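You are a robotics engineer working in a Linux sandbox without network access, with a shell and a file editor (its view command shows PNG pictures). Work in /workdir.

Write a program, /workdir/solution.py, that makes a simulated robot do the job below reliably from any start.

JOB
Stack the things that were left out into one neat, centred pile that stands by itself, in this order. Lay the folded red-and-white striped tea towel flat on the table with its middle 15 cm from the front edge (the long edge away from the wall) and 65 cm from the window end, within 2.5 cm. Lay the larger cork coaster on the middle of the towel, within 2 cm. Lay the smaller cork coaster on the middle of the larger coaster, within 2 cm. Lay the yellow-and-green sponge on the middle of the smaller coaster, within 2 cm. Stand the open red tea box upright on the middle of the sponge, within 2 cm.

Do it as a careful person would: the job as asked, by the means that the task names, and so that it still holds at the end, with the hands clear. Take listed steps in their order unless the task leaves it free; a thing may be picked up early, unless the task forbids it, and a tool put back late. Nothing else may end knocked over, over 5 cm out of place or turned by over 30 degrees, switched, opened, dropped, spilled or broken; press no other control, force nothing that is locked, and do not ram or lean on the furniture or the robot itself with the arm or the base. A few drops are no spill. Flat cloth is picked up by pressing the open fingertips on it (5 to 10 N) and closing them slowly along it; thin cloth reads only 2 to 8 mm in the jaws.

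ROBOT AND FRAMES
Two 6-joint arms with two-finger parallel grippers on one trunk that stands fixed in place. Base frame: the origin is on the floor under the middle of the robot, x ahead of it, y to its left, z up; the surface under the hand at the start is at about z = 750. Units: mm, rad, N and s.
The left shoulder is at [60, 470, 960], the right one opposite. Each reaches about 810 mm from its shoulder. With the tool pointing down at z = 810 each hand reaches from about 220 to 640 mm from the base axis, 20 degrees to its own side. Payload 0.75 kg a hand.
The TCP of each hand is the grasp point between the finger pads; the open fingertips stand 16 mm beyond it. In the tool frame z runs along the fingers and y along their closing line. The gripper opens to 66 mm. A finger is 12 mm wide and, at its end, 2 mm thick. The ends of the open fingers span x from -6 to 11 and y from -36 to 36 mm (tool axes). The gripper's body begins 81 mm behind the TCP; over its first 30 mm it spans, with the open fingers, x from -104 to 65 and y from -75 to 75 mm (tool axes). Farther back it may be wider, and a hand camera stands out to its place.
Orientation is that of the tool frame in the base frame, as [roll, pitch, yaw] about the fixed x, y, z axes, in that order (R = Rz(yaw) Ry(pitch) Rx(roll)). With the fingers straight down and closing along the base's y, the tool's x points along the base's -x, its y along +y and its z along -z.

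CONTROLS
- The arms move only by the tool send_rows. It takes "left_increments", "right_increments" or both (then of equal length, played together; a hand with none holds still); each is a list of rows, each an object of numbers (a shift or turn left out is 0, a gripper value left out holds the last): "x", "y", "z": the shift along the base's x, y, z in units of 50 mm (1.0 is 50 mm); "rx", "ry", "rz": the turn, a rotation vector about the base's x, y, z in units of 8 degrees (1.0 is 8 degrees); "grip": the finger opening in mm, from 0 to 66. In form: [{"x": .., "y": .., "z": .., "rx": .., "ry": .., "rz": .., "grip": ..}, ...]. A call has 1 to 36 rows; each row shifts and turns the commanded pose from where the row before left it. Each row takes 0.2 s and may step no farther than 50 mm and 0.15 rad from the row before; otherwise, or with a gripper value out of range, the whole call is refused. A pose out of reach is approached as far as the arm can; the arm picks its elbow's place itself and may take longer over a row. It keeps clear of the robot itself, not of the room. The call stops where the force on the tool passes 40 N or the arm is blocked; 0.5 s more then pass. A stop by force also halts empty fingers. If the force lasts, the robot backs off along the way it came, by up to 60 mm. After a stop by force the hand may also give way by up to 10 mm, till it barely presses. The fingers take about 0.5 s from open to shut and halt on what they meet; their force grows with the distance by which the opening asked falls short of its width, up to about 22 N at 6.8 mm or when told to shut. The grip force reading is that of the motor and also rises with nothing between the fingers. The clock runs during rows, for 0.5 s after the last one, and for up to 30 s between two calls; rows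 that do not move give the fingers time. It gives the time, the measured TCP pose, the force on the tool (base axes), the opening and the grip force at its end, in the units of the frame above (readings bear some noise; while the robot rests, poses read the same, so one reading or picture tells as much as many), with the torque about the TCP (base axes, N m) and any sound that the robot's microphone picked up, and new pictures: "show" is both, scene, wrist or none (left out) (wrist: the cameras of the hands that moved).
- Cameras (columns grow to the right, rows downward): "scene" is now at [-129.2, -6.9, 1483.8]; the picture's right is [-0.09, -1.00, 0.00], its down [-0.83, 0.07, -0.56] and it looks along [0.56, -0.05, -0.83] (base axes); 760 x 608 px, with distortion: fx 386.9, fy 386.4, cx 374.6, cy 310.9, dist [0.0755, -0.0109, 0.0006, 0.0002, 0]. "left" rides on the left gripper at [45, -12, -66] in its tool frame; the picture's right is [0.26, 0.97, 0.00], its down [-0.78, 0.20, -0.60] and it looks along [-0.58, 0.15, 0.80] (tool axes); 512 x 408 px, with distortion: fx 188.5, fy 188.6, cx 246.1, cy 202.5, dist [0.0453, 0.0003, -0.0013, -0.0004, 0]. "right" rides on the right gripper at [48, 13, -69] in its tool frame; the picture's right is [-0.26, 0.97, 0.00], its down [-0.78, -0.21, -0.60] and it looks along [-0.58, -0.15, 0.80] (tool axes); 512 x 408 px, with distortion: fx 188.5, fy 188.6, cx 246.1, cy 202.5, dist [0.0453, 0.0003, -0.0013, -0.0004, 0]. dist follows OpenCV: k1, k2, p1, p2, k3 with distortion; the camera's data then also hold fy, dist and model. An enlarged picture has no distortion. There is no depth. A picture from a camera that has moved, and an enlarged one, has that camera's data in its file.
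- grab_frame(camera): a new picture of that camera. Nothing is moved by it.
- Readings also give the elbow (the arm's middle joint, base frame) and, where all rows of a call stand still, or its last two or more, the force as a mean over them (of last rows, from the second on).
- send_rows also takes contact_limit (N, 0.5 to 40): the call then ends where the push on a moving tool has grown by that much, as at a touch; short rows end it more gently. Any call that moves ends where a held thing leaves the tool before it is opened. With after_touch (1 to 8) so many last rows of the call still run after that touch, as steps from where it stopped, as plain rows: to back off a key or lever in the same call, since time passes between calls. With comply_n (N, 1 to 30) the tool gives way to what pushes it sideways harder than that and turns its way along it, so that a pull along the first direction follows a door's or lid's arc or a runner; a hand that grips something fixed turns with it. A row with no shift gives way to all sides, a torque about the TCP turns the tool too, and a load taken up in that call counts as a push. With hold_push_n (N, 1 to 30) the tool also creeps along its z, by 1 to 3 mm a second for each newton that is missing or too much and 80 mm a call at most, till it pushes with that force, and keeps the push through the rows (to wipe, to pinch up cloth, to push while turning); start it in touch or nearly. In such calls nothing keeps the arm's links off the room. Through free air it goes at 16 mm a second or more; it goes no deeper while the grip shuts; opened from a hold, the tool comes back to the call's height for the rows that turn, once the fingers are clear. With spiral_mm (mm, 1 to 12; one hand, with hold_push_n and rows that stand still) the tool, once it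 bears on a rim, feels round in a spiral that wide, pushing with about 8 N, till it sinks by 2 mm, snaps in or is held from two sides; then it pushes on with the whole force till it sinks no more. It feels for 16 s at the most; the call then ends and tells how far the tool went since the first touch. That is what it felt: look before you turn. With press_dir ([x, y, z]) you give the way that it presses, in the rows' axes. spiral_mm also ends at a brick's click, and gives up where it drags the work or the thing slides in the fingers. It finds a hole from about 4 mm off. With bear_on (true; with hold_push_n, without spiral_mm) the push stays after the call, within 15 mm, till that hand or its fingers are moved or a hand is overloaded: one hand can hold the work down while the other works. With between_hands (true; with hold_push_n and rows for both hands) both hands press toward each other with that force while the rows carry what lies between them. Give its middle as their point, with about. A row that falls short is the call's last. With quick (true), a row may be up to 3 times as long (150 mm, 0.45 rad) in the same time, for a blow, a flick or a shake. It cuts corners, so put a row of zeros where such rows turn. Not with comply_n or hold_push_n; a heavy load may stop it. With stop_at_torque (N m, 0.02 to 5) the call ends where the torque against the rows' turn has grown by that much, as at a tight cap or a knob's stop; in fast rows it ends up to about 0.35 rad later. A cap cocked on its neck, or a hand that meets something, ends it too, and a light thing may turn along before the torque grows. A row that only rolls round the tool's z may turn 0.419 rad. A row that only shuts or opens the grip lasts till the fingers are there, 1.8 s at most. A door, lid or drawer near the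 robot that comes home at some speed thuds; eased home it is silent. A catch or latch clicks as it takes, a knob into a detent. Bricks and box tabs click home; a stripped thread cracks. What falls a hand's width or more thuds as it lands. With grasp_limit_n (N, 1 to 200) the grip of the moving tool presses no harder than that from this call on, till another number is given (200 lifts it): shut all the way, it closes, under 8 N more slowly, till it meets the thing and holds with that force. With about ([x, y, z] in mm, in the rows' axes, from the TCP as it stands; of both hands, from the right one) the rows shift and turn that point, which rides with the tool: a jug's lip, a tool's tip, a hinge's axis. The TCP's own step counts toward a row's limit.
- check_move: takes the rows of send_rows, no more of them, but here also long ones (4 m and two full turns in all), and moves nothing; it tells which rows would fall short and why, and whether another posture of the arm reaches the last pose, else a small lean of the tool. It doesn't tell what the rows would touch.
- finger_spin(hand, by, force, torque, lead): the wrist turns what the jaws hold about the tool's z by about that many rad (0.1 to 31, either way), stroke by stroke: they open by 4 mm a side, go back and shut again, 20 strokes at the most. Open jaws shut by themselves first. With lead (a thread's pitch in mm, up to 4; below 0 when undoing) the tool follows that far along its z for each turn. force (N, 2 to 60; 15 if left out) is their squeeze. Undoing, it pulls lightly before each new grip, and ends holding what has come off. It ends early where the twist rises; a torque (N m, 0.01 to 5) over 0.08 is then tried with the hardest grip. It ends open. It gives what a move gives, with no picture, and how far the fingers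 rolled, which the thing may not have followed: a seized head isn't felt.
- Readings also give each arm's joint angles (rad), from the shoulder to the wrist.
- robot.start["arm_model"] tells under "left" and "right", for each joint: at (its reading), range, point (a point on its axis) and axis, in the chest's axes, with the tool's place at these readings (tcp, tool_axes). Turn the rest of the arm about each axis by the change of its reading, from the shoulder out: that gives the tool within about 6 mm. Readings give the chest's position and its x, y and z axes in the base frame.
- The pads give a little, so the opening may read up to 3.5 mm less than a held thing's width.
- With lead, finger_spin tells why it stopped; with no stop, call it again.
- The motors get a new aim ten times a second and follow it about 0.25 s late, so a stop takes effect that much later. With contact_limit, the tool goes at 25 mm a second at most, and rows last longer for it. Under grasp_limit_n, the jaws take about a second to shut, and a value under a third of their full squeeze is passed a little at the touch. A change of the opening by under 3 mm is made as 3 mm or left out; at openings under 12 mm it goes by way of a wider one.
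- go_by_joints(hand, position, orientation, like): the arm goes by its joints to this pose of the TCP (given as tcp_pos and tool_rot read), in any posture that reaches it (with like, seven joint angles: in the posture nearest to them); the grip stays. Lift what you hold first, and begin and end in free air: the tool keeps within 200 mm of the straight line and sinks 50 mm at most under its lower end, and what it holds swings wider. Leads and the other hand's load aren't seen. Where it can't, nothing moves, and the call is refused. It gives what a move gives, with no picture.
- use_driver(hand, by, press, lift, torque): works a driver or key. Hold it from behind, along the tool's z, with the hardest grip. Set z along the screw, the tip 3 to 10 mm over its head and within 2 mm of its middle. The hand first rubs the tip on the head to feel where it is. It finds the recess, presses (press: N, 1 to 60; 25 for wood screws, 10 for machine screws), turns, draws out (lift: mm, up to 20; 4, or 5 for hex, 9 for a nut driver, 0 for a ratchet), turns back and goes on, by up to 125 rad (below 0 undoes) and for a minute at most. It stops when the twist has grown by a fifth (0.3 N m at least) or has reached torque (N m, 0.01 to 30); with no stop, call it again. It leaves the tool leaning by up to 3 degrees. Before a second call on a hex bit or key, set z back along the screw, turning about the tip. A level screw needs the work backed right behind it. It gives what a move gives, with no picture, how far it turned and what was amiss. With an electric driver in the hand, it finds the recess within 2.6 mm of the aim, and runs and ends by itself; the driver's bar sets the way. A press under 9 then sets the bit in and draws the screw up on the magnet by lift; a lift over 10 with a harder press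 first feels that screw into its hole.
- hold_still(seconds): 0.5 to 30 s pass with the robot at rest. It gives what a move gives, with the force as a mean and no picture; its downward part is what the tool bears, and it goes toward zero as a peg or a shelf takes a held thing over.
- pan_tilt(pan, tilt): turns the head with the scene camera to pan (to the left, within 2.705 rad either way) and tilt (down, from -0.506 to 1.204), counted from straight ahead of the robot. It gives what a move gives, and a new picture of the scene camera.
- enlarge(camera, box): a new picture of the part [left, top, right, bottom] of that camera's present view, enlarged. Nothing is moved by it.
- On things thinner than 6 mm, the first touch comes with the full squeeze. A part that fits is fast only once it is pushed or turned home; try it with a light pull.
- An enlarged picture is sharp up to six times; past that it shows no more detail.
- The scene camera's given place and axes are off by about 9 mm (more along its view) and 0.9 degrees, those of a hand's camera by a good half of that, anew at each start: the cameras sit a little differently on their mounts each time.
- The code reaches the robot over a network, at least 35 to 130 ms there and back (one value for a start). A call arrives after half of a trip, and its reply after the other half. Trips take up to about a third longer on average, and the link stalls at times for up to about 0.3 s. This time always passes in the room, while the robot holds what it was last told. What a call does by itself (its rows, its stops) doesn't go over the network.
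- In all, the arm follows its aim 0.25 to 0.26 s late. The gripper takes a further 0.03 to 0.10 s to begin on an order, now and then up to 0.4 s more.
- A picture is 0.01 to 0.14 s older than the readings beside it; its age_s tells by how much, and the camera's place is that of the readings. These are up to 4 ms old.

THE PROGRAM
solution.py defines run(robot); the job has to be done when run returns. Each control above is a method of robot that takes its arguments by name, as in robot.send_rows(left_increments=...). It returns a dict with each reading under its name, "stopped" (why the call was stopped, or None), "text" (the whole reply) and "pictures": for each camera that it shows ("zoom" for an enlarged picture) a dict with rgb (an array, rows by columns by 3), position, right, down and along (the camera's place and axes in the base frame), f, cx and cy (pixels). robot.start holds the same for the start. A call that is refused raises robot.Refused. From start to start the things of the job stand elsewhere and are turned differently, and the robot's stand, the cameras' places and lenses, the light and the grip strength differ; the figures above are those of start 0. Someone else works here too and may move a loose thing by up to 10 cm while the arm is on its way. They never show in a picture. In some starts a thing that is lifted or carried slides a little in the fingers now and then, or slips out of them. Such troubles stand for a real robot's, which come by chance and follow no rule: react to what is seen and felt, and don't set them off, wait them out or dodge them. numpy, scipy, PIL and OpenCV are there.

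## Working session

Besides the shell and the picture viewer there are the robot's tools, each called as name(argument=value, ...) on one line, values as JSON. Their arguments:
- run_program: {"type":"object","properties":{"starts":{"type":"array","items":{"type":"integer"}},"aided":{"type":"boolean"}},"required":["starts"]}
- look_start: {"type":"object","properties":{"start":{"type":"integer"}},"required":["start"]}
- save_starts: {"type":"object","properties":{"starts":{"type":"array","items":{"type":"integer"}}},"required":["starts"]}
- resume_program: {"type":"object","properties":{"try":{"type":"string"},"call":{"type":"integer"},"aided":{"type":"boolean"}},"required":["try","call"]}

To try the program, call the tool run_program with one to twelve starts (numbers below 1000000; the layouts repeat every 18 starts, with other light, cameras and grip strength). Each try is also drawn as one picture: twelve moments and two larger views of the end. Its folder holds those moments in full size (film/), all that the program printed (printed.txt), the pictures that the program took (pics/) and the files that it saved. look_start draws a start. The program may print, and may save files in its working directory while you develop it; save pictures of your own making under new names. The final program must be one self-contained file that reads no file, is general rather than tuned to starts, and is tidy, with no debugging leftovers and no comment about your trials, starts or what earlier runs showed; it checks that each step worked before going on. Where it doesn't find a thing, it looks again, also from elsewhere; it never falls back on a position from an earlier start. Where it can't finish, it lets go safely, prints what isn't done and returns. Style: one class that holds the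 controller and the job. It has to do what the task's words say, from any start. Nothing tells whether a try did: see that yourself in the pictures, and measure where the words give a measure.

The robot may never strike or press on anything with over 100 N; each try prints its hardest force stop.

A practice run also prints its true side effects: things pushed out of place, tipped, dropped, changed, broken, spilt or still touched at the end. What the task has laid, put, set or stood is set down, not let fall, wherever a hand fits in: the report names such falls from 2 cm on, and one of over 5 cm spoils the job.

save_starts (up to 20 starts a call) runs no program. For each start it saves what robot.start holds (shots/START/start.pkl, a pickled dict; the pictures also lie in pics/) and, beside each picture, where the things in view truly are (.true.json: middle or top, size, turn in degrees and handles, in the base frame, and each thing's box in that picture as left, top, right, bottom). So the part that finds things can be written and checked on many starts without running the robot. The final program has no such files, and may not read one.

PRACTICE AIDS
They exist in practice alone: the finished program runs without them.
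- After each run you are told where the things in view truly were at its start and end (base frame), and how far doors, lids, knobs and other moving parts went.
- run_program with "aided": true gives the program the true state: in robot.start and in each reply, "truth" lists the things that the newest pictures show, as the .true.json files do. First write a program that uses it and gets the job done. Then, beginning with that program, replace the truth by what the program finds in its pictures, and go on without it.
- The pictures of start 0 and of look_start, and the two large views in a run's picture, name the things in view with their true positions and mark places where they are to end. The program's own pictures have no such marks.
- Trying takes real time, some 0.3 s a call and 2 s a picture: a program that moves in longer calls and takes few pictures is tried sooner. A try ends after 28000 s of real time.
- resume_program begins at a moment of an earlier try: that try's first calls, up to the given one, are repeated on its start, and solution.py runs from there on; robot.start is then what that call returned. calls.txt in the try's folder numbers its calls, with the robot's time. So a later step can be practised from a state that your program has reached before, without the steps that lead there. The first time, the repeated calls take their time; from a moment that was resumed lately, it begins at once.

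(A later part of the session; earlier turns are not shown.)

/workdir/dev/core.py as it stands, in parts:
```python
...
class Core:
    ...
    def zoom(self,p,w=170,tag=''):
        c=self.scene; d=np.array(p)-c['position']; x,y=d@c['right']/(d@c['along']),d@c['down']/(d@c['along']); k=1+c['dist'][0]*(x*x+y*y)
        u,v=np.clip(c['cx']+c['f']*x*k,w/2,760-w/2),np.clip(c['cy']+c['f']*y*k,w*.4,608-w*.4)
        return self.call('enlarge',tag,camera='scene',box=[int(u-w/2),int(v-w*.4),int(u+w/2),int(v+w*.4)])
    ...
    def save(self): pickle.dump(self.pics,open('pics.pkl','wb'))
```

run_program(starts=[103,106,107,108,109,110])

```text
start 103: the program ran to its end; ended at 205 s after 149 calls; force stops 0; side effects: none; picture: runs/078_start103/film.png
truly, at the start (base frame, mm): folded tea towel middle [404.0, 159.0, 758.0], turned 0.0 degrees; table top [630.0, 150.0, 750.0], turned -90.0 degrees; coaster middle [550.0, -100.0, 848.0], turned -90.0 degrees; coaster middle [600.0, 70.0, 853.0], turned -90.0 degrees; sponge middle [597.0, 293.0, 766.0]; tea box middle [320.0, -222.0, 789.0], turned -90.0 degrees; mug middle [560.0, -82.0, 797.0], turned 90.0 degrees; blue ice cream ball middle [613.0, -220.0, 779.0], turned -10.0 degrees; green ice cream ball middle [631.0, -188.0, 779.0], turned -50.0 degrees; blue ice cream ball middle [630.0, -208.0, 767.0], turned 110.0 degrees; green ice cream ball middle [628.0, -233.0, 767.0], turned 150.0 degrees; milk jug middle [618.0, 70.0, 800.0], turned 0.0 degrees; small bowl middle [650.0, -220.0, 773.0], turned -90.0 degrees; green ice cream ball middle [650.0, -221.0, 767.0], turned -90.0 degrees; green ice cream ball middle [668.0, -188.0, 779.0], turned -90.0 degrees; green ice cream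 ball middle [649.0, -245.0, 767.0], turned -50.0 degrees
truly, at the end (base frame, mm): folded tea towel middle [397.0, 46.0, 758.0], turned 0.0 degrees; table top [630.0, 150.0, 750.0], turned -90.0 degrees; coaster middle [394.0, 48.0, 769.0], turned -76.0 degrees; coaster middle [395.0, 50.0, 775.0], turned -91.0 degrees; sponge middle [397.0, 47.0, 794.0]; tea box middle [401.0, 47.0, 849.0], turned -95.0 degrees; window handle middle [246.0, -699.0, 1287.0], turned to 0.0 degrees (shut 0.0, open 90.0); mug middle [570.0, 445.0, 797.0], turned 110.0 degrees; tall glass middle [590.0, 550.0, 825.0], turned -90.0 degrees; cocoa biscuit middle [605.0, -459.0, 761.0], turned -90.0 degrees; pint glass middle [570.0, 661.0, 825.0], turned -90.0 degrees; cocoa biscuit middle [605.0, -511.0, 761.0], turned -86.0 degrees; paper straw middle [592.0, 682.0, 858.0], turned 48.0 degrees; side plate middle [625.0, -485.0, 760.0], turned -90.0 degrees; cocoa biscuit middle [645.0, -459.0, 761.0], turned -94.0 degrees
truly, parts that move: window handle turns from 0 (shut) to 90 (open) degrees: 0 at the start, 0 to 0 on the way, 0 at the end; syrup pump slides from 0 (shut) to 13 (open) mm: -0 at the start, -0 to -0 on the way, -0 at the end
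The pile stands.

start 106: the program ran to its end; ended at 213 s after 152 calls; force stops 0; side effects: none; picture: runs/078_start106/film.png
truly, at the start (base frame, mm): folded tea towel middle [430.0, 159.0, 758.0], turned -171.0 degrees; table top [630.0, 150.0, 750.0], turned -90.0 degrees; coaster middle [550.0, -100.0, 848.0], turned -90.0 degrees; coaster middle [600.0, 70.0, 853.0], turned -90.0 degrees; sponge middle [594.0, 268.0, 766.0]; tea box middle [313.0, -329.0, 789.0], turned -90.0 degrees; mug middle [560.0, -82.0, 797.0], turned 90.0 degrees
truly, at the end (base frame, mm): folded tea towel middle [396.0, 47.0, 758.0], turned -178.0 degrees; table top [630.0, 150.0, 750.0], turned -90.0 degrees; coaster middle [395.0, 49.0, 769.0], turned -76.0 degrees; coaster middle [400.0, 53.0, 775.0], turned -90.0 degrees; sponge middle [401.0, 49.0, 794.0]; tea box middle [409.0, 50.0, 849.0], turned -93.0 degrees; mug middle [570.0, 445.0, 797.0], turned 110.0 degrees; tall glass middle [590.0, 550.0, 825.0], turned -90.0 degrees; paper straw middle [545.0, 680.0, 858.0], turned 145.0 degrees; cocoa biscuit middle [605.0, -459.0, 761.0], turned -90.0 degrees; cocoa biscuit middle [605.0, -511.0, 761.0], turned -86.0 degrees; pint glass middle [569.0, 661.0, 825.0], turned -90.0 degrees; paper straw middle [598.0, 671.0, 858.0], turned 15.0 degrees; paper straw middle [592.0, 682.0, 858.0], turned 48.0 degrees; side plate middle [625.0, -485.0, 760.0], turned -90.0 degrees; cocoa biscuit middle [645.0, -459.0, 761.0], turned -94.0 degrees
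truly, parts that move: window handle turns from 0 (shut) to 90 (open) degrees: 0 at the start, 0 to 0 on the way, 0 at the end
The pile stands.

start 107: the program ran to its end; ended at 211 s after 147 calls; force stops 0; side effects: none; picture: runs/078_start107/film.png
truly, at the start (base frame, mm): folded tea towel middle [373.0, 235.0, 758.0], turned -69.0 degrees; table top [630.0, 150.0, 750.0], turned -90.0 degrees; coaster middle [550.0, -100.0, 848.0], turned -90.0 degrees; coaster middle [600.0, 70.0, 853.0], turned -90.0 degrees; sponge middle [617.0, 277.0, 766.0]; tea box middle [280.0, -247.0, 789.0], turned -90.0 degrees; mug middle [560.0, -82.0, 797.0], turned 90.0 degrees; blue ice cream ball middle [613.0, -220.0, 779.0], turned -10.0 degrees; green ice cream ball middle [631.0, -188.0, 779.0], turned -50.0 degrees; milk jug middle [618.0, 70.0, 800.0], turned 0.0 degrees; blue ice cream ball middle [630.0, -208.0, 767.0], turned 110.0 degrees; mug middle [570.0, 445.0, 797.0], turned 110.0 degrees; small bowl middle [650.0, -220.0, 773.0], turned -90.0 degrees; green ice cream ball middle [668.0, -188.0, 779.0], turned -90.0 degrees; green ice cream ball middle [650.0, -221.0, 767.0], turned -90.0 degrees; green ice cream ball middle [649.0, -245.0, 767.0], turned -50.0 degrees
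truly, at the end (base frame, mm): folded tea towel middle [399.0, 49.0, 758.0], turned -78.0 degrees; table top [630.0, 150.0, 750.0], turned -90.0 degrees; coaster middle [395.0, 50.0, 769.0], turned -80.0 degrees; coaster middle [399.0, 49.0, 775.0], turned -94.0 degrees; sponge middle [396.0, 49.0, 794.0]; tea box middle [399.0, 50.0, 849.0], turned -99.0 degrees; window handle middle [246.0, -699.0, 1287.0], turned to 0.0 degrees (shut 0.0, open 90.0); mug middle [570.0, 445.0, 797.0], turned 110.0 degrees; tall glass middle [590.0, 550.0, 825.0], turned -90.0 degrees; cocoa biscuit middle [605.0, -459.0, 761.0], turned -90.0 degrees; pint glass middle [570.0, 661.0, 825.0], turned -90.0 degrees; paper straw middle [592.0, 682.0, 858.0], turned 48.0 degrees; cocoa biscuit middle [605.0, -511.0, 761.0], turned -86.0 degrees; side plate middle [625.0, -485.0, 760.0], turned -90.0 degrees; cocoa biscuit middle [645.0, -459.0, 761.0], turned -94.0 degrees
truly, parts that move: window handle turns from 0 (shut) to 90 (open) degrees: 0 at the start, 0 to 0 on the way, 0 at the end
The pile stands.

start 108: the program ran to its end; ended at 216 s after 158 calls; force stops 0; side effects: none; picture: runs/078_start108/film.png
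truly, at the start (base frame, mm): folded tea towel middle [289.0, 324.0, 758.0], turned 66.0 degrees; table top [580.0, 150.0, 750.0], turned -90.0 degrees; coaster middle [500.0, -100.0, 848.0], turned -90.0 degrees; coaster middle [550.0, 70.0, 853.0], turned -90.0 degrees; sponge middle [575.0, 260.0, 766.0]; tea box middle [395.0, -156.0, 789.0], turned -90.0 degrees; mug middle [510.0, -82.0, 797.0], turned 90.0 degrees; mug middle [520.0, 445.0, 797.0], turned 110.0 degrees; blue ice cream ball middle [563.0, -220.0, 779.0], turned -10.0 degrees; green ice cream ball middle [581.0, -188.0, 779.0], turned -50.0 degrees; milk jug middle [568.0, 70.0, 800.0], turned 0.0 degrees; blue ice cream ball middle [580.0, -208.0, 767.0], turned 110.0 degrees; opened yoghurt bottle middle [665.0, 350.0, 799.0], turned 80.0 degrees; green ice cream ball middle [578.0, -233.0, 767.0], turned 150.0 degrees; green ice cream ball middle [618.0, -188.0, 779.0], turned -90.0 degrees; tall glass middle [540.0, 550.0, 825.0], turned -90.0 degrees
truly, at the end (base frame, mm): folded tea towel middle [354.0, 48.0, 758.0], turned 88.0 degrees; table top [580.0, 150.0, 750.0], turned -90.0 degrees; coaster middle [352.0, 49.0, 769.0], turned -79.0 degrees; coaster middle [354.0, 45.0, 775.0], turned -87.0 degrees; sponge middle [357.0, 42.0, 794.0]; tea box middle [358.0, 41.0, 849.0], turned -95.0 degrees; mug middle [520.0, 445.0, 797.0], turned 110.0 degrees; paper straw middle [522.0, 631.0, 858.0], turned -84.0 degrees; paper straw middle [535.0, 635.0, 858.0], turned -50.0 degrees; tall glass middle [540.0, 550.0, 825.0], turned -90.0 degrees; paper straw middle [550.0, 657.0, 858.0], turned -14.0 degrees; cocoa biscuit middle [555.0, -459.0, 761.0], turned -90.0 degrees; paper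 straw middle [548.0, 671.0, 858.0], turned 15.0 degrees; paper straw middle [542.0, 682.0, 858.0], turned 48.0 degrees; cocoa biscuit middle [555.0, -511.0, 761.0], turned -86.0 degrees; pint glass middle [519.0, 661.0, 825.0], turned -90.0 degrees
The pile stands.

start 109: the program ran to its end; ended at 216 s after 157 calls; force stops 0; side effects: none; picture: runs/078_start109/film.png
truly, at the start (base frame, mm): folded tea towel middle [327.0, 249.0, 758.0], turned -161.0 degrees; table top [630.0, 150.0, 750.0], turned -90.0 degrees; coaster middle [550.0, -100.0, 848.0], turned -90.0 degrees; coaster middle [600.0, 70.0, 853.0], turned -90.0 degrees; sponge middle [517.0, 289.0, 766.0]; tea box middle [394.0, -282.0, 789.0], turned -90.0 degrees; mug middle [560.0, -82.0, 797.0], turned 90.0 degrees; blue ice cream ball middle [613.0, -220.0, 779.0], turned -10.0 degrees; green ice cream ball middle [631.0, -188.0, 779.0], turned -50.0 degrees; milk jug middle [618.0, 70.0, 800.0], turned 0.0 degrees; blue ice cream ball middle [630.0, -208.0, 767.0], turned 110.0 degrees; small bowl middle [650.0, -220.0, 773.0], turned -90.0 degrees; green ice cream ball middle [668.0, -188.0, 779.0], turned -90.0 degrees; green ice cream ball middle [650.0, -220.0, 767.0], turned -90.0 degrees; green ice cream ball middle [649.0, -245.0, 767.0], turned -50.0 degrees; green ice cream ball middle [671.0, -208.0, 767.0], turned 30.0 degrees
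truly, at the end (base frame, mm): folded tea towel middle [399.0, 50.0, 758.0], turned -170.0 degrees; table top [630.0, 150.0, 750.0], turned -90.0 degrees; coaster middle [397.0, 56.0, 769.0], turned -80.0 degrees; coaster middle [397.0, 55.0, 775.0], turned -93.0 degrees; sponge middle [396.0, 52.0, 794.0]; tea box middle [402.0, 57.0, 849.0], turned -98.0 degrees; mug middle [570.0, 445.0, 797.0], turned 110.0 degrees; paper straw middle [545.0, 680.0, 858.0], turned 145.0 degrees; tall glass middle [590.0, 550.0, 825.0], turned -90.0 degrees; cocoa biscuit middle [605.0, -459.0, 761.0], turned -90.0 degrees; pint glass middle [569.0, 661.0, 825.0], turned -90.0 degrees; cocoa biscuit middle [605.0, -511.0, 761.0], turned -86.0 degrees; paper straw middle [592.0, 682.0, 858.0], turned 48.0 degrees; side plate middle [625.0, -485.0, 760.0], turned -90.0 degrees; cocoa biscuit middle [645.0, -459.0, 761.0], turned -94.0 degrees
The pile stands.

start 110: the program ran to its end; ended at 218 s after 150 calls; force stops 0; side effects: none; picture: runs/078_start110/film.png
truly, at the start (base frame, mm): folded tea towel middle [328.0, 298.0, 758.0], turned -69.0 degrees; table top [630.0, 150.0, 750.0], turned -90.0 degrees; coaster middle [550.0, -100.0, 848.0], turned -90.0 degrees; coaster middle [600.0, 70.0, 853.0], turned -90.0 degrees; sponge middle [554.0, 256.0, 766.0]; tea box middle [405.0, -192.0, 789.0], turned -90.0 degrees; mug middle [560.0, -82.0, 797.0], turned 90.0 degrees; milk jug middle [618.0, 70.0, 800.0], turned 0.0 degrees; blue ice cream ball middle [613.0, -220.0, 779.0], turned -10.0 degrees; green ice cream ball middle [631.0, -188.0, 779.0], turned -50.0 degrees; blue ice cream ball middle [630.0, -208.0, 767.0], turned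 110.0 degrees; green ice cream ball middle [668.0, -188.0, 779.0], turned -90.0 degrees; small bowl middle [650.0, -220.0, 773.0], turned -90.0 degrees; green ice cream ball middle [650.0, -220.0, 767.0], turned -90.0 degrees; green ice cream ball middle [649.0, -245.0, 767.0], turned -50.0 degrees; green ice cream ball middle [671.0, -208.0, 767.0], turned 30.0 degrees
truly, at the end (base frame, mm): folded tea towel middle [398.0, 51.0, 758.0], turned -87.0 degrees; table top [630.0, 150.0, 750.0], turned -90.0 degrees; coaster middle [392.0, 51.0, 769.0], turned -78.0 degrees; coaster middle [394.0, 47.0, 775.0], turned -93.0 degrees; sponge middle [397.0, 44.0, 794.0]; tea box middle [399.0, 42.0, 849.0], turned -97.0 degrees; mug middle [570.0, 445.0, 797.0], turned 110.0 degrees; tall glass middle [590.0, 550.0, 825.0], turned -90.0 degrees; paper straw middle [545.0, 680.0, 858.0], turned 145.0 degrees; paper straw middle [552.0, 686.0, 858.0], turned 134.0 degrees; cocoa biscuit middle [605.0, -459.0, 761.0], turned -90.0 degrees; pint glass middle [569.0, 661.0, 825.0], turned -90.0 degrees; cocoa biscuit middle [605.0, -511.0, 761.0], turned -86.0 degrees; side plate middle [625.0, -485.0, 760.0], turned -90.0 degrees; cocoa biscuit middle [645.0, -459.0, 761.0], turned -94.0 degrees
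The pile stands.
```

```bash
cd /workdir; cmp solution.py dev/final_v9.py && echo same
```

```text
same
```

run_program(starts=[112,114,116,117,118,120])

```text
start 112: the program ran to its end; ended at 227 s after 163 calls; force stops 0; side effects: none; picture: runs/079_start112/film.png
truly, at the start (base frame, mm): folded tea towel middle [378.0, 308.0, 758.0], turned 117.0 degrees; table top [630.0, 150.0, 750.0], turned -90.0 degrees; coaster middle [550.0, -100.0, 848.0], turned -90.0 degrees; coaster middle [600.0, 70.0, 853.0], turned -90.0 degrees; sponge middle [609.0, 296.0, 766.0]; tea box middle [466.0, -229.0, 789.0], turned -90.0 degrees; mug middle [570.0, 445.0, 797.0], turned 110.0 degrees; mug middle [560.0, -82.0, 797.0], turned 90.0 degrees; tall glass middle [590.0, 550.0, 825.0], turned -90.0 degrees; opened yoghurt bottle middle [715.0, 350.0, 799.0], turned 80.0 degrees; blue ice cream ball middle [613.0, -220.0, 779.0], turned -10.0 degrees; green ice cream ball middle [631.0, -188.0, 779.0], turned -50.0 degrees; blue ice cream ball middle [630.0, -208.0, 767.0], turned 110.0 degrees; paper straw middle [573.0, 631.0, 858.0], turned -84.0 degrees; milk jug middle [618.0, 70.0, 800.0], turned 0.0 degrees; paper straw middle [585.0, 635.0, 858.0], turned -50.0 degrees
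truly, at the end (base frame, mm): folded tea towel middle [396.0, 49.0, 758.0], turned 93.0 degrees; table top [630.0, 150.0, 750.0], turned -90.0 degrees; coaster middle [396.0, 49.0, 769.0], turned -76.0 degrees; coaster middle [404.0, 48.0, 775.0], turned -91.0 degrees; sponge middle [406.0, 49.0, 794.0]; tea box middle [410.0, 39.0, 849.0], turned -97.0 degrees; mug middle [570.0, 445.0, 797.0], turned 110.0 degrees; tall glass middle [590.0, 550.0, 825.0], turned -90.0 degrees; paper straw middle [545.0, 680.0, 858.0], turned 145.0 degrees; cocoa biscuit middle [605.0, -459.0, 761.0], turned -90.0 degrees; pint glass middle [570.0, 661.0, 825.0], turned -90.0 degrees; cocoa biscuit middle [605.0, -511.0, 761.0], turned -86.0 degrees; paper straw middle [592.0, 682.0, 858.0], turned 48.0 degrees; side plate middle [625.0, -485.0, 760.0], turned -90.0 degrees; cocoa biscuit middle [645.0, -459.0, 761.0], turned -94.0 degrees
The pile stands.

start 114: the program ran to its end; ended at 221 s after 150 calls; force stops 0; side effects: none; picture: runs/079_start114/film.png
truly, at the start (base frame, mm): folded tea towel middle [352.0, 271.0, 758.0], turned 10.0 degrees; table top [630.0, 150.0, 750.0], turned -90.0 degrees; coaster middle [550.0, -100.0, 848.0], turned -90.0 degrees; coaster middle [600.0, 70.0, 853.0], turned -90.0 degrees; sponge middle [564.0, 308.0, 766.0]; tea box middle [308.0, -153.0, 789.0], turned -90.0 degrees; mug middle [560.0, -82.0, 797.0], turned 90.0 degrees; milk jug middle [618.0, 70.0, 800.0], turned 0.0 degrees
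truly, at the end (base frame, mm): folded tea towel middle [397.0, 51.0, 758.0], turned 2.0 degrees; table top [630.0, 150.0, 750.0], turned -90.0 degrees; coaster middle [394.0, 53.0, 769.0], turned -76.0 degrees; coaster middle [398.0, 52.0, 775.0], turned -91.0 degrees; sponge middle [396.0, 51.0, 794.0]; tea box middle [399.0, 55.0, 849.0], turned -93.0 degrees; mug middle [570.0, 445.0, 797.0], turned 110.0 degrees; tall glass middle [590.0, 550.0, 825.0], turned -90.0 degrees; paper straw middle [545.0, 680.0, 858.0], turned 145.0 degrees; cocoa biscuit middle [605.0, -459.0, 761.0], turned -90.0 degrees; pint glass middle [570.0, 661.0, 825.0], turned -90.0 degrees; cocoa biscuit middle [605.0, -511.0, 761.0], turned -86.0 degrees; side plate middle [625.0, -485.0, 760.0], turned -90.0 degrees; cocoa biscuit middle [645.0, -459.0, 761.0], turned -94.0 degrees
truly, parts that move: syrup pump slides from 0 (shut) to 13 (open) mm: -0 at the start, -0 to -0 on the way, -0 at the end
The pile stands.

start 116: the program ran to its end; ended at 207 s after 146 calls; force stops 0; side effects: none; picture: runs/079_start116/film.png
truly, at the start (base frame, mm): folded tea towel middle [312.0, 232.0, 758.0], turned -93.0 degrees; table top [630.0, 150.0, 750.0], turned -90.0 degrees; coaster middle [550.0, -100.0, 848.0], turned -90.0 degrees; coaster middle [600.0, 70.0, 853.0], turned -90.0 degrees; sponge middle [468.0, 344.0, 766.0]; tea box middle [299.0, -278.0, 789.0], turned -90.0 degrees; mug middle [560.0, -82.0, 797.0], turned 90.0 degrees; milk jug middle [618.0, 70.0, 800.0], turned 0.0 degrees; blue ice cream ball middle [613.0, -220.0, 779.0], turned -10.0 degrees; green ice cream ball middle [631.0, -188.0, 779.0], turned -50.0 degrees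; blue ice cream ball middle [630.0, -208.0, 767.0], turned 110.0 degrees; green ice cream ball middle [668.0, -188.0, 779.0], turned -90.0 degrees; small bowl middle [650.0, -220.0, 773.0], turned -90.0 degrees; green ice cream ball middle [650.0, -220.0, 767.0], turned -90.0 degrees; green ice cream ball middle [649.0, -245.0, 767.0], turned -50.0 degrees; green ice cream ball middle [671.0, -208.0, 767.0], turned 30.0 degrees
truly, at the end (base frame, mm): folded tea towel middle [399.0, 54.0, 758.0], turned -91.0 degrees; table top [630.0, 150.0, 750.0], turned -90.0 degrees; coaster middle [394.0, 54.0, 769.0], turned -75.0 degrees; coaster middle [393.0, 58.0, 775.0], turned -90.0 degrees; sponge middle [395.0, 56.0, 794.0]; tea box middle [393.0, 57.0, 849.0], turned -92.0 degrees; window handle middle [246.0, -699.0, 1287.0], turned to 0.0 degrees (shut 0.0, open 90.0); mug middle [570.0, 445.0, 797.0], turned 110.0 degrees; tall glass middle [590.0, 550.0, 825.0], turned -90.0 degrees; paper straw middle [545.0, 680.0, 858.0], turned 145.0 degrees; cocoa biscuit middle [605.0, -459.0, 761.0], turned -90.0 degrees; pint glass middle [569.0, 661.0, 825.0], turned -90.0 degrees; cocoa biscuit middle [605.0, -511.0, 761.0], turned -86.0 degrees; paper straw middle [592.0, 682.0, 858.0], turned 48.0 degrees; side plate middle [625.0, -485.0, 760.0], turned -90.0 degrees; cocoa biscuit middle [645.0, -459.0, 761.0], turned -94.0 degrees
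truly, parts that move: window handle turns from 0 (shut) to 90 (open) degrees: 0 at the start, 0 to 0 on the way, 0 at the end; kitchen scale tare button slides from 0 (shut) to 2 (open) mm: -0 at the start, -0 to -0 on the way, -0 at the end
The pile stands.

start 117: the program ran to its end; ended at 216 s after 151 calls; force stops 0; side effects: none; picture: runs/079_start117/film.png
truly, at the start (base frame, mm): folded tea towel middle [412.0, 314.0, 758.0], turned -76.0 degrees; table top [680.0, 150.0, 750.0], turned -90.0 degrees; coaster middle [600.0, -100.0, 848.0], turned -90.0 degrees; coaster middle [650.0, 70.0, 853.0], turned -90.0 degrees; sponge middle [581.0, 247.0, 766.0]; tea box middle [335.0, -327.0, 789.0], turned -90.0 degrees; mug middle [610.0, -82.0, 797.0], turned 90.0 degrees; green ice cream ball middle [681.0, -188.0, 779.0], turned -50.0 degrees; milk jug middle [668.0, 70.0, 800.0], turned 0.0 degrees; small bowl middle [700.0, -220.0, 773.0], turned -90.0 degrees; green ice cream ball middle [700.0, -221.0, 767.0], turned -90.0 degrees; green ice cream ball middle [718.0, -188.0, 779.0], turned -90.0 degrees; green ice cream ball middle [699.0, -245.0, 767.0], turned -50.0 degrees
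truly, at the end (base frame, mm): folded tea towel middle [453.0, 49.0, 758.0], turned -90.0 degrees; table top [680.0, 150.0, 750.0], turned -90.0 degrees; coaster middle [447.0, 51.0, 769.0], turned -76.0 degrees; coaster middle [451.0, 50.0, 775.0], turned -89.0 degrees; sponge middle [458.0, 45.0, 794.0]; tea box middle [463.0, 48.0, 849.0], turned -96.0 degrees; mug middle [620.0, 445.0, 797.0], turned 110.0 degrees; paper straw middle [595.0, 680.0, 858.0], turned 145.0 degrees; tall glass middle [640.0, 550.0, 825.0], turned -90.0 degrees
The pile stands.

start 118: the program ran to its end; ended at 222 s after 158 calls; force stops 0; side effects: none; picture: runs/079_start118/film.png
truly, at the start (base frame, mm): folded tea towel middle [402.0, 191.0, 758.0], turned 7.0 degrees; table top [680.0, 150.0, 750.0], turned -90.0 degrees; coaster middle [600.0, -100.0, 848.0], turned -90.0 degrees; coaster middle [650.0, 70.0, 853.0], turned -90.0 degrees; sponge middle [647.0, 310.0, 766.0]; tea box middle [454.0, -124.0, 789.0], turned -90.0 degrees; mug middle [610.0, -82.0, 797.0], turned 90.0 degrees; blue ice cream ball middle [663.0, -220.0, 779.0], turned -10.0 degrees; green ice cream ball middle [681.0, -188.0, 779.0], turned -50.0 degrees; milk jug middle [668.0, 70.0, 800.0], turned 0.0 degrees; small bowl middle [700.0, -220.0, 773.0], turned -90.0 degrees; mug middle [620.0, 445.0, 797.0], turned 110.0 degrees; green ice cream ball middle [700.0, -221.0, 767.0], turned -90.0 degrees; green ice cream ball middle [718.0, -188.0, 779.0], turned -90.0 degrees; green ice cream ball middle [699.0, -245.0, 767.0], turned -50.0 degrees
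truly, at the end (base frame, mm): folded tea towel middle [444.0, 45.0, 758.0], turned 1.0 degrees; table top [680.0, 150.0, 750.0], turned -90.0 degrees; coaster middle [443.0, 52.0, 769.0], turned -75.0 degrees; coaster middle [444.0, 49.0, 775.0], turned -91.0 degrees; sponge middle [438.0, 44.0, 794.0]; tea box middle [436.0, 42.0, 849.0], turned -93.0 degrees; window handle middle [296.0, -699.0, 1287.0], turned to 0.0 degrees (shut 0.0, open 90.0); mug middle [620.0, 445.0, 797.0], turned 110.0 degrees; tall glass middle [640.0, 550.0, 825.0], turned -90.0 degrees
truly, parts that move: window handle turns from 0 (shut) to 90 (open) degrees: 0 at the start, 0 to 0 on the way, 0 at the end
The pile stands.

start 120: the program ran to its end; ended at 215 s after 152 calls; force stops 0; side effects: none; picture: runs/079_start120/film.png
truly, at the start (base frame, mm): folded tea towel middle [353.0, 177.0, 758.0], turned -66.0 degrees; table top [580.0, 150.0, 750.0], turned -90.0 degrees; coaster middle [500.0, -100.0, 848.0], turned -90.0 degrees; coaster middle [550.0, 70.0, 853.0], turned -90.0 degrees; sponge middle [541.0, 196.0, 766.0]; tea box middle [269.0, -250.0, 789.0], turned -90.0 degrees; mug middle [510.0, -82.0, 797.0], turned 90.0 degrees; blue ice cream ball middle [563.0, -220.0, 779.0], turned -10.0 degrees; milk jug middle [568.0, 70.0, 800.0], turned 0.0 degrees; green ice cream ball middle [581.0, -188.0, 779.0], turned -50.0 degrees; blue ice cream ball middle [580.0, -208.0, 767.0], turned 110.0 degrees; green ice cream ball middle [578.0, -233.0, 767.0], turned 150.0 degrees; green ice cream ball middle [600.0, -195.0, 767.0], turned 70.0 degrees; small bowl middle [600.0, -220.0, 773.0], turned -90.0 degrees; green ice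 cream ball middle [618.0, -188.0, 779.0], turned -90.0 degrees; green ice cream ball middle [600.0, -220.0, 767.0], turned -90.0 degrees
truly, at the end (base frame, mm): folded tea towel middle [348.0, 50.0, 758.0], turned -75.0 degrees; table top [580.0, 150.0, 750.0], turned -90.0 degrees; coaster middle [349.0, 52.0, 769.0], turned -79.0 degrees; coaster middle [351.0, 49.0, 775.0], turned -90.0 degrees; sponge middle [351.0, 47.0, 794.0]; tea box middle [350.0, 47.0, 849.0], turned -86.0 degrees; mug middle [520.0, 445.0, 797.0], turned 110.0 degrees; paper straw middle [522.0, 631.0, 858.0], turned -84.0 degrees; tall glass middle [540.0, 550.0, 825.0], turned -90.0 degrees; paper straw middle [535.0, 635.0, 858.0], turned -50.0 degrees; paper straw middle [550.0, 657.0, 858.0], turned -14.0 degrees; cocoa biscuit middle [555.0, -459.0, 761.0], turned -90.0 degrees; paper straw middle [548.0, 671.0, 858.0], turned 15.0 degrees; cocoa biscuit middle [555.0, -511.0, 761.0], turned -86.0 degrees; paper straw middle [542.0, 682.0, 858.0], turned 48.0 degrees; pint glass middle [519.0, 661.0, 825.0], turned -90.0 degrees
The pile stands.
```

```bash
cd /workdir; cmp solution.py runs/079_start112/solution.py && cmp solution.py runs/078_start103/solution.py && echo identical; cat runs/07[89]_*/printed.txt | sort | uniq -c; python3 - <<'E'
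import glob
from PIL import Image, ImageDraw
runs=sorted(glob.glob('/workdir/runs/07[89]_*'))
S=Image.new('RGB',(4*380,3*304))
for k,r in enumerate(runs):
    im=Image.open(sorted(glob.glob(r+'/pics/*zoom.png'))[-1]).convert('RGB').resize((380,304)); ImageDraw.Draw(im).text((4,4),r[-8:],fill=(0,120,0)); S.paste(im,(k%4*380,k//4*304))
S.save('/workdir/pics/s.png')
E
```

```text
identical
     12 The pile stands.
```

View /workdir/pics/s.png

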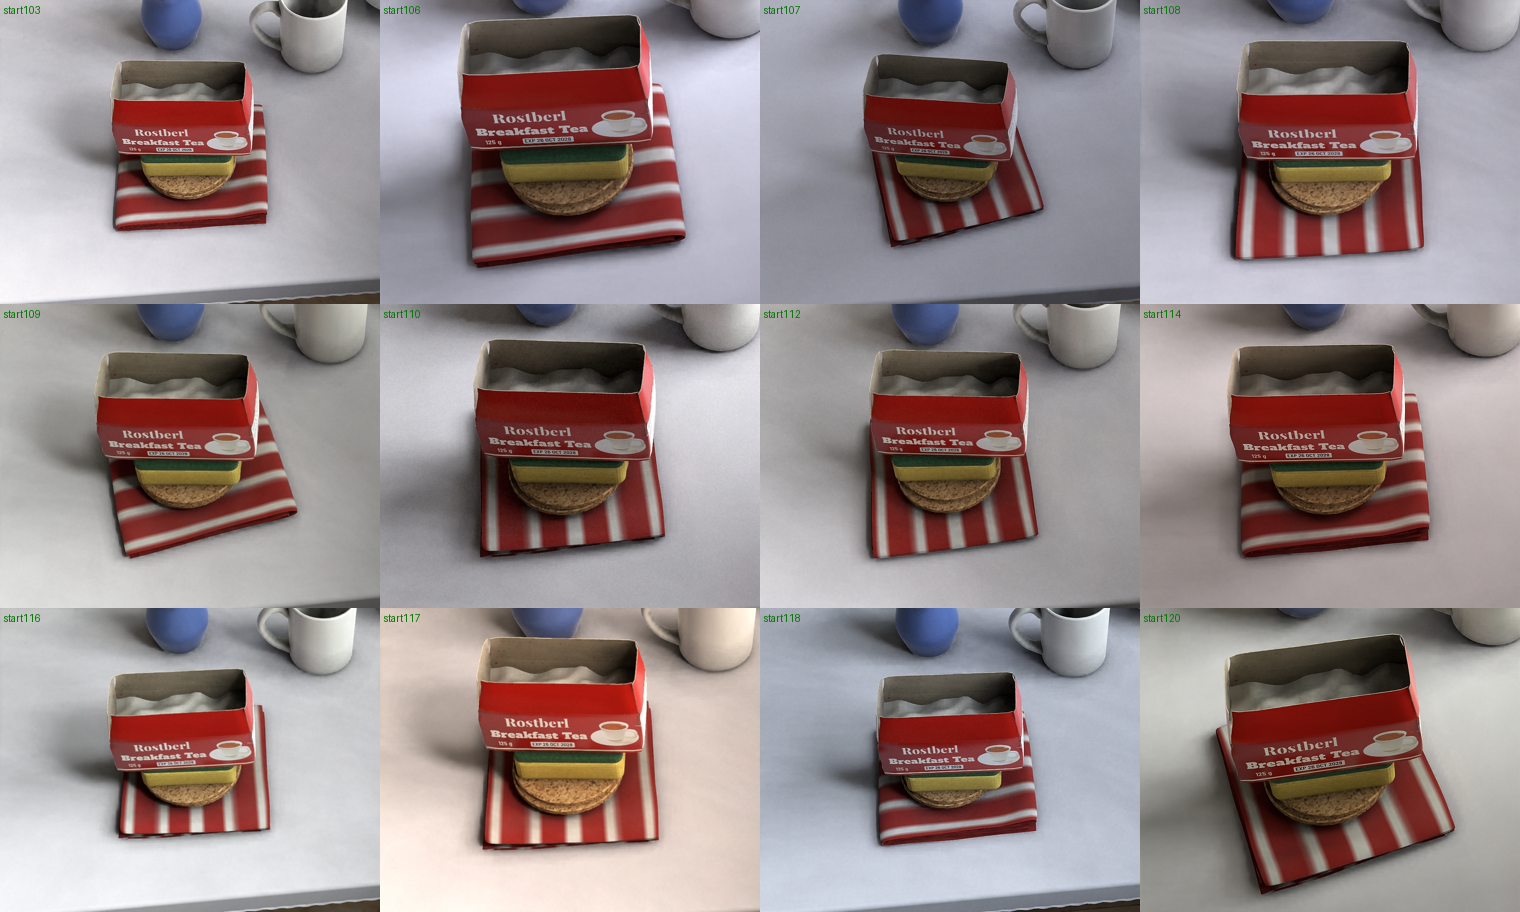

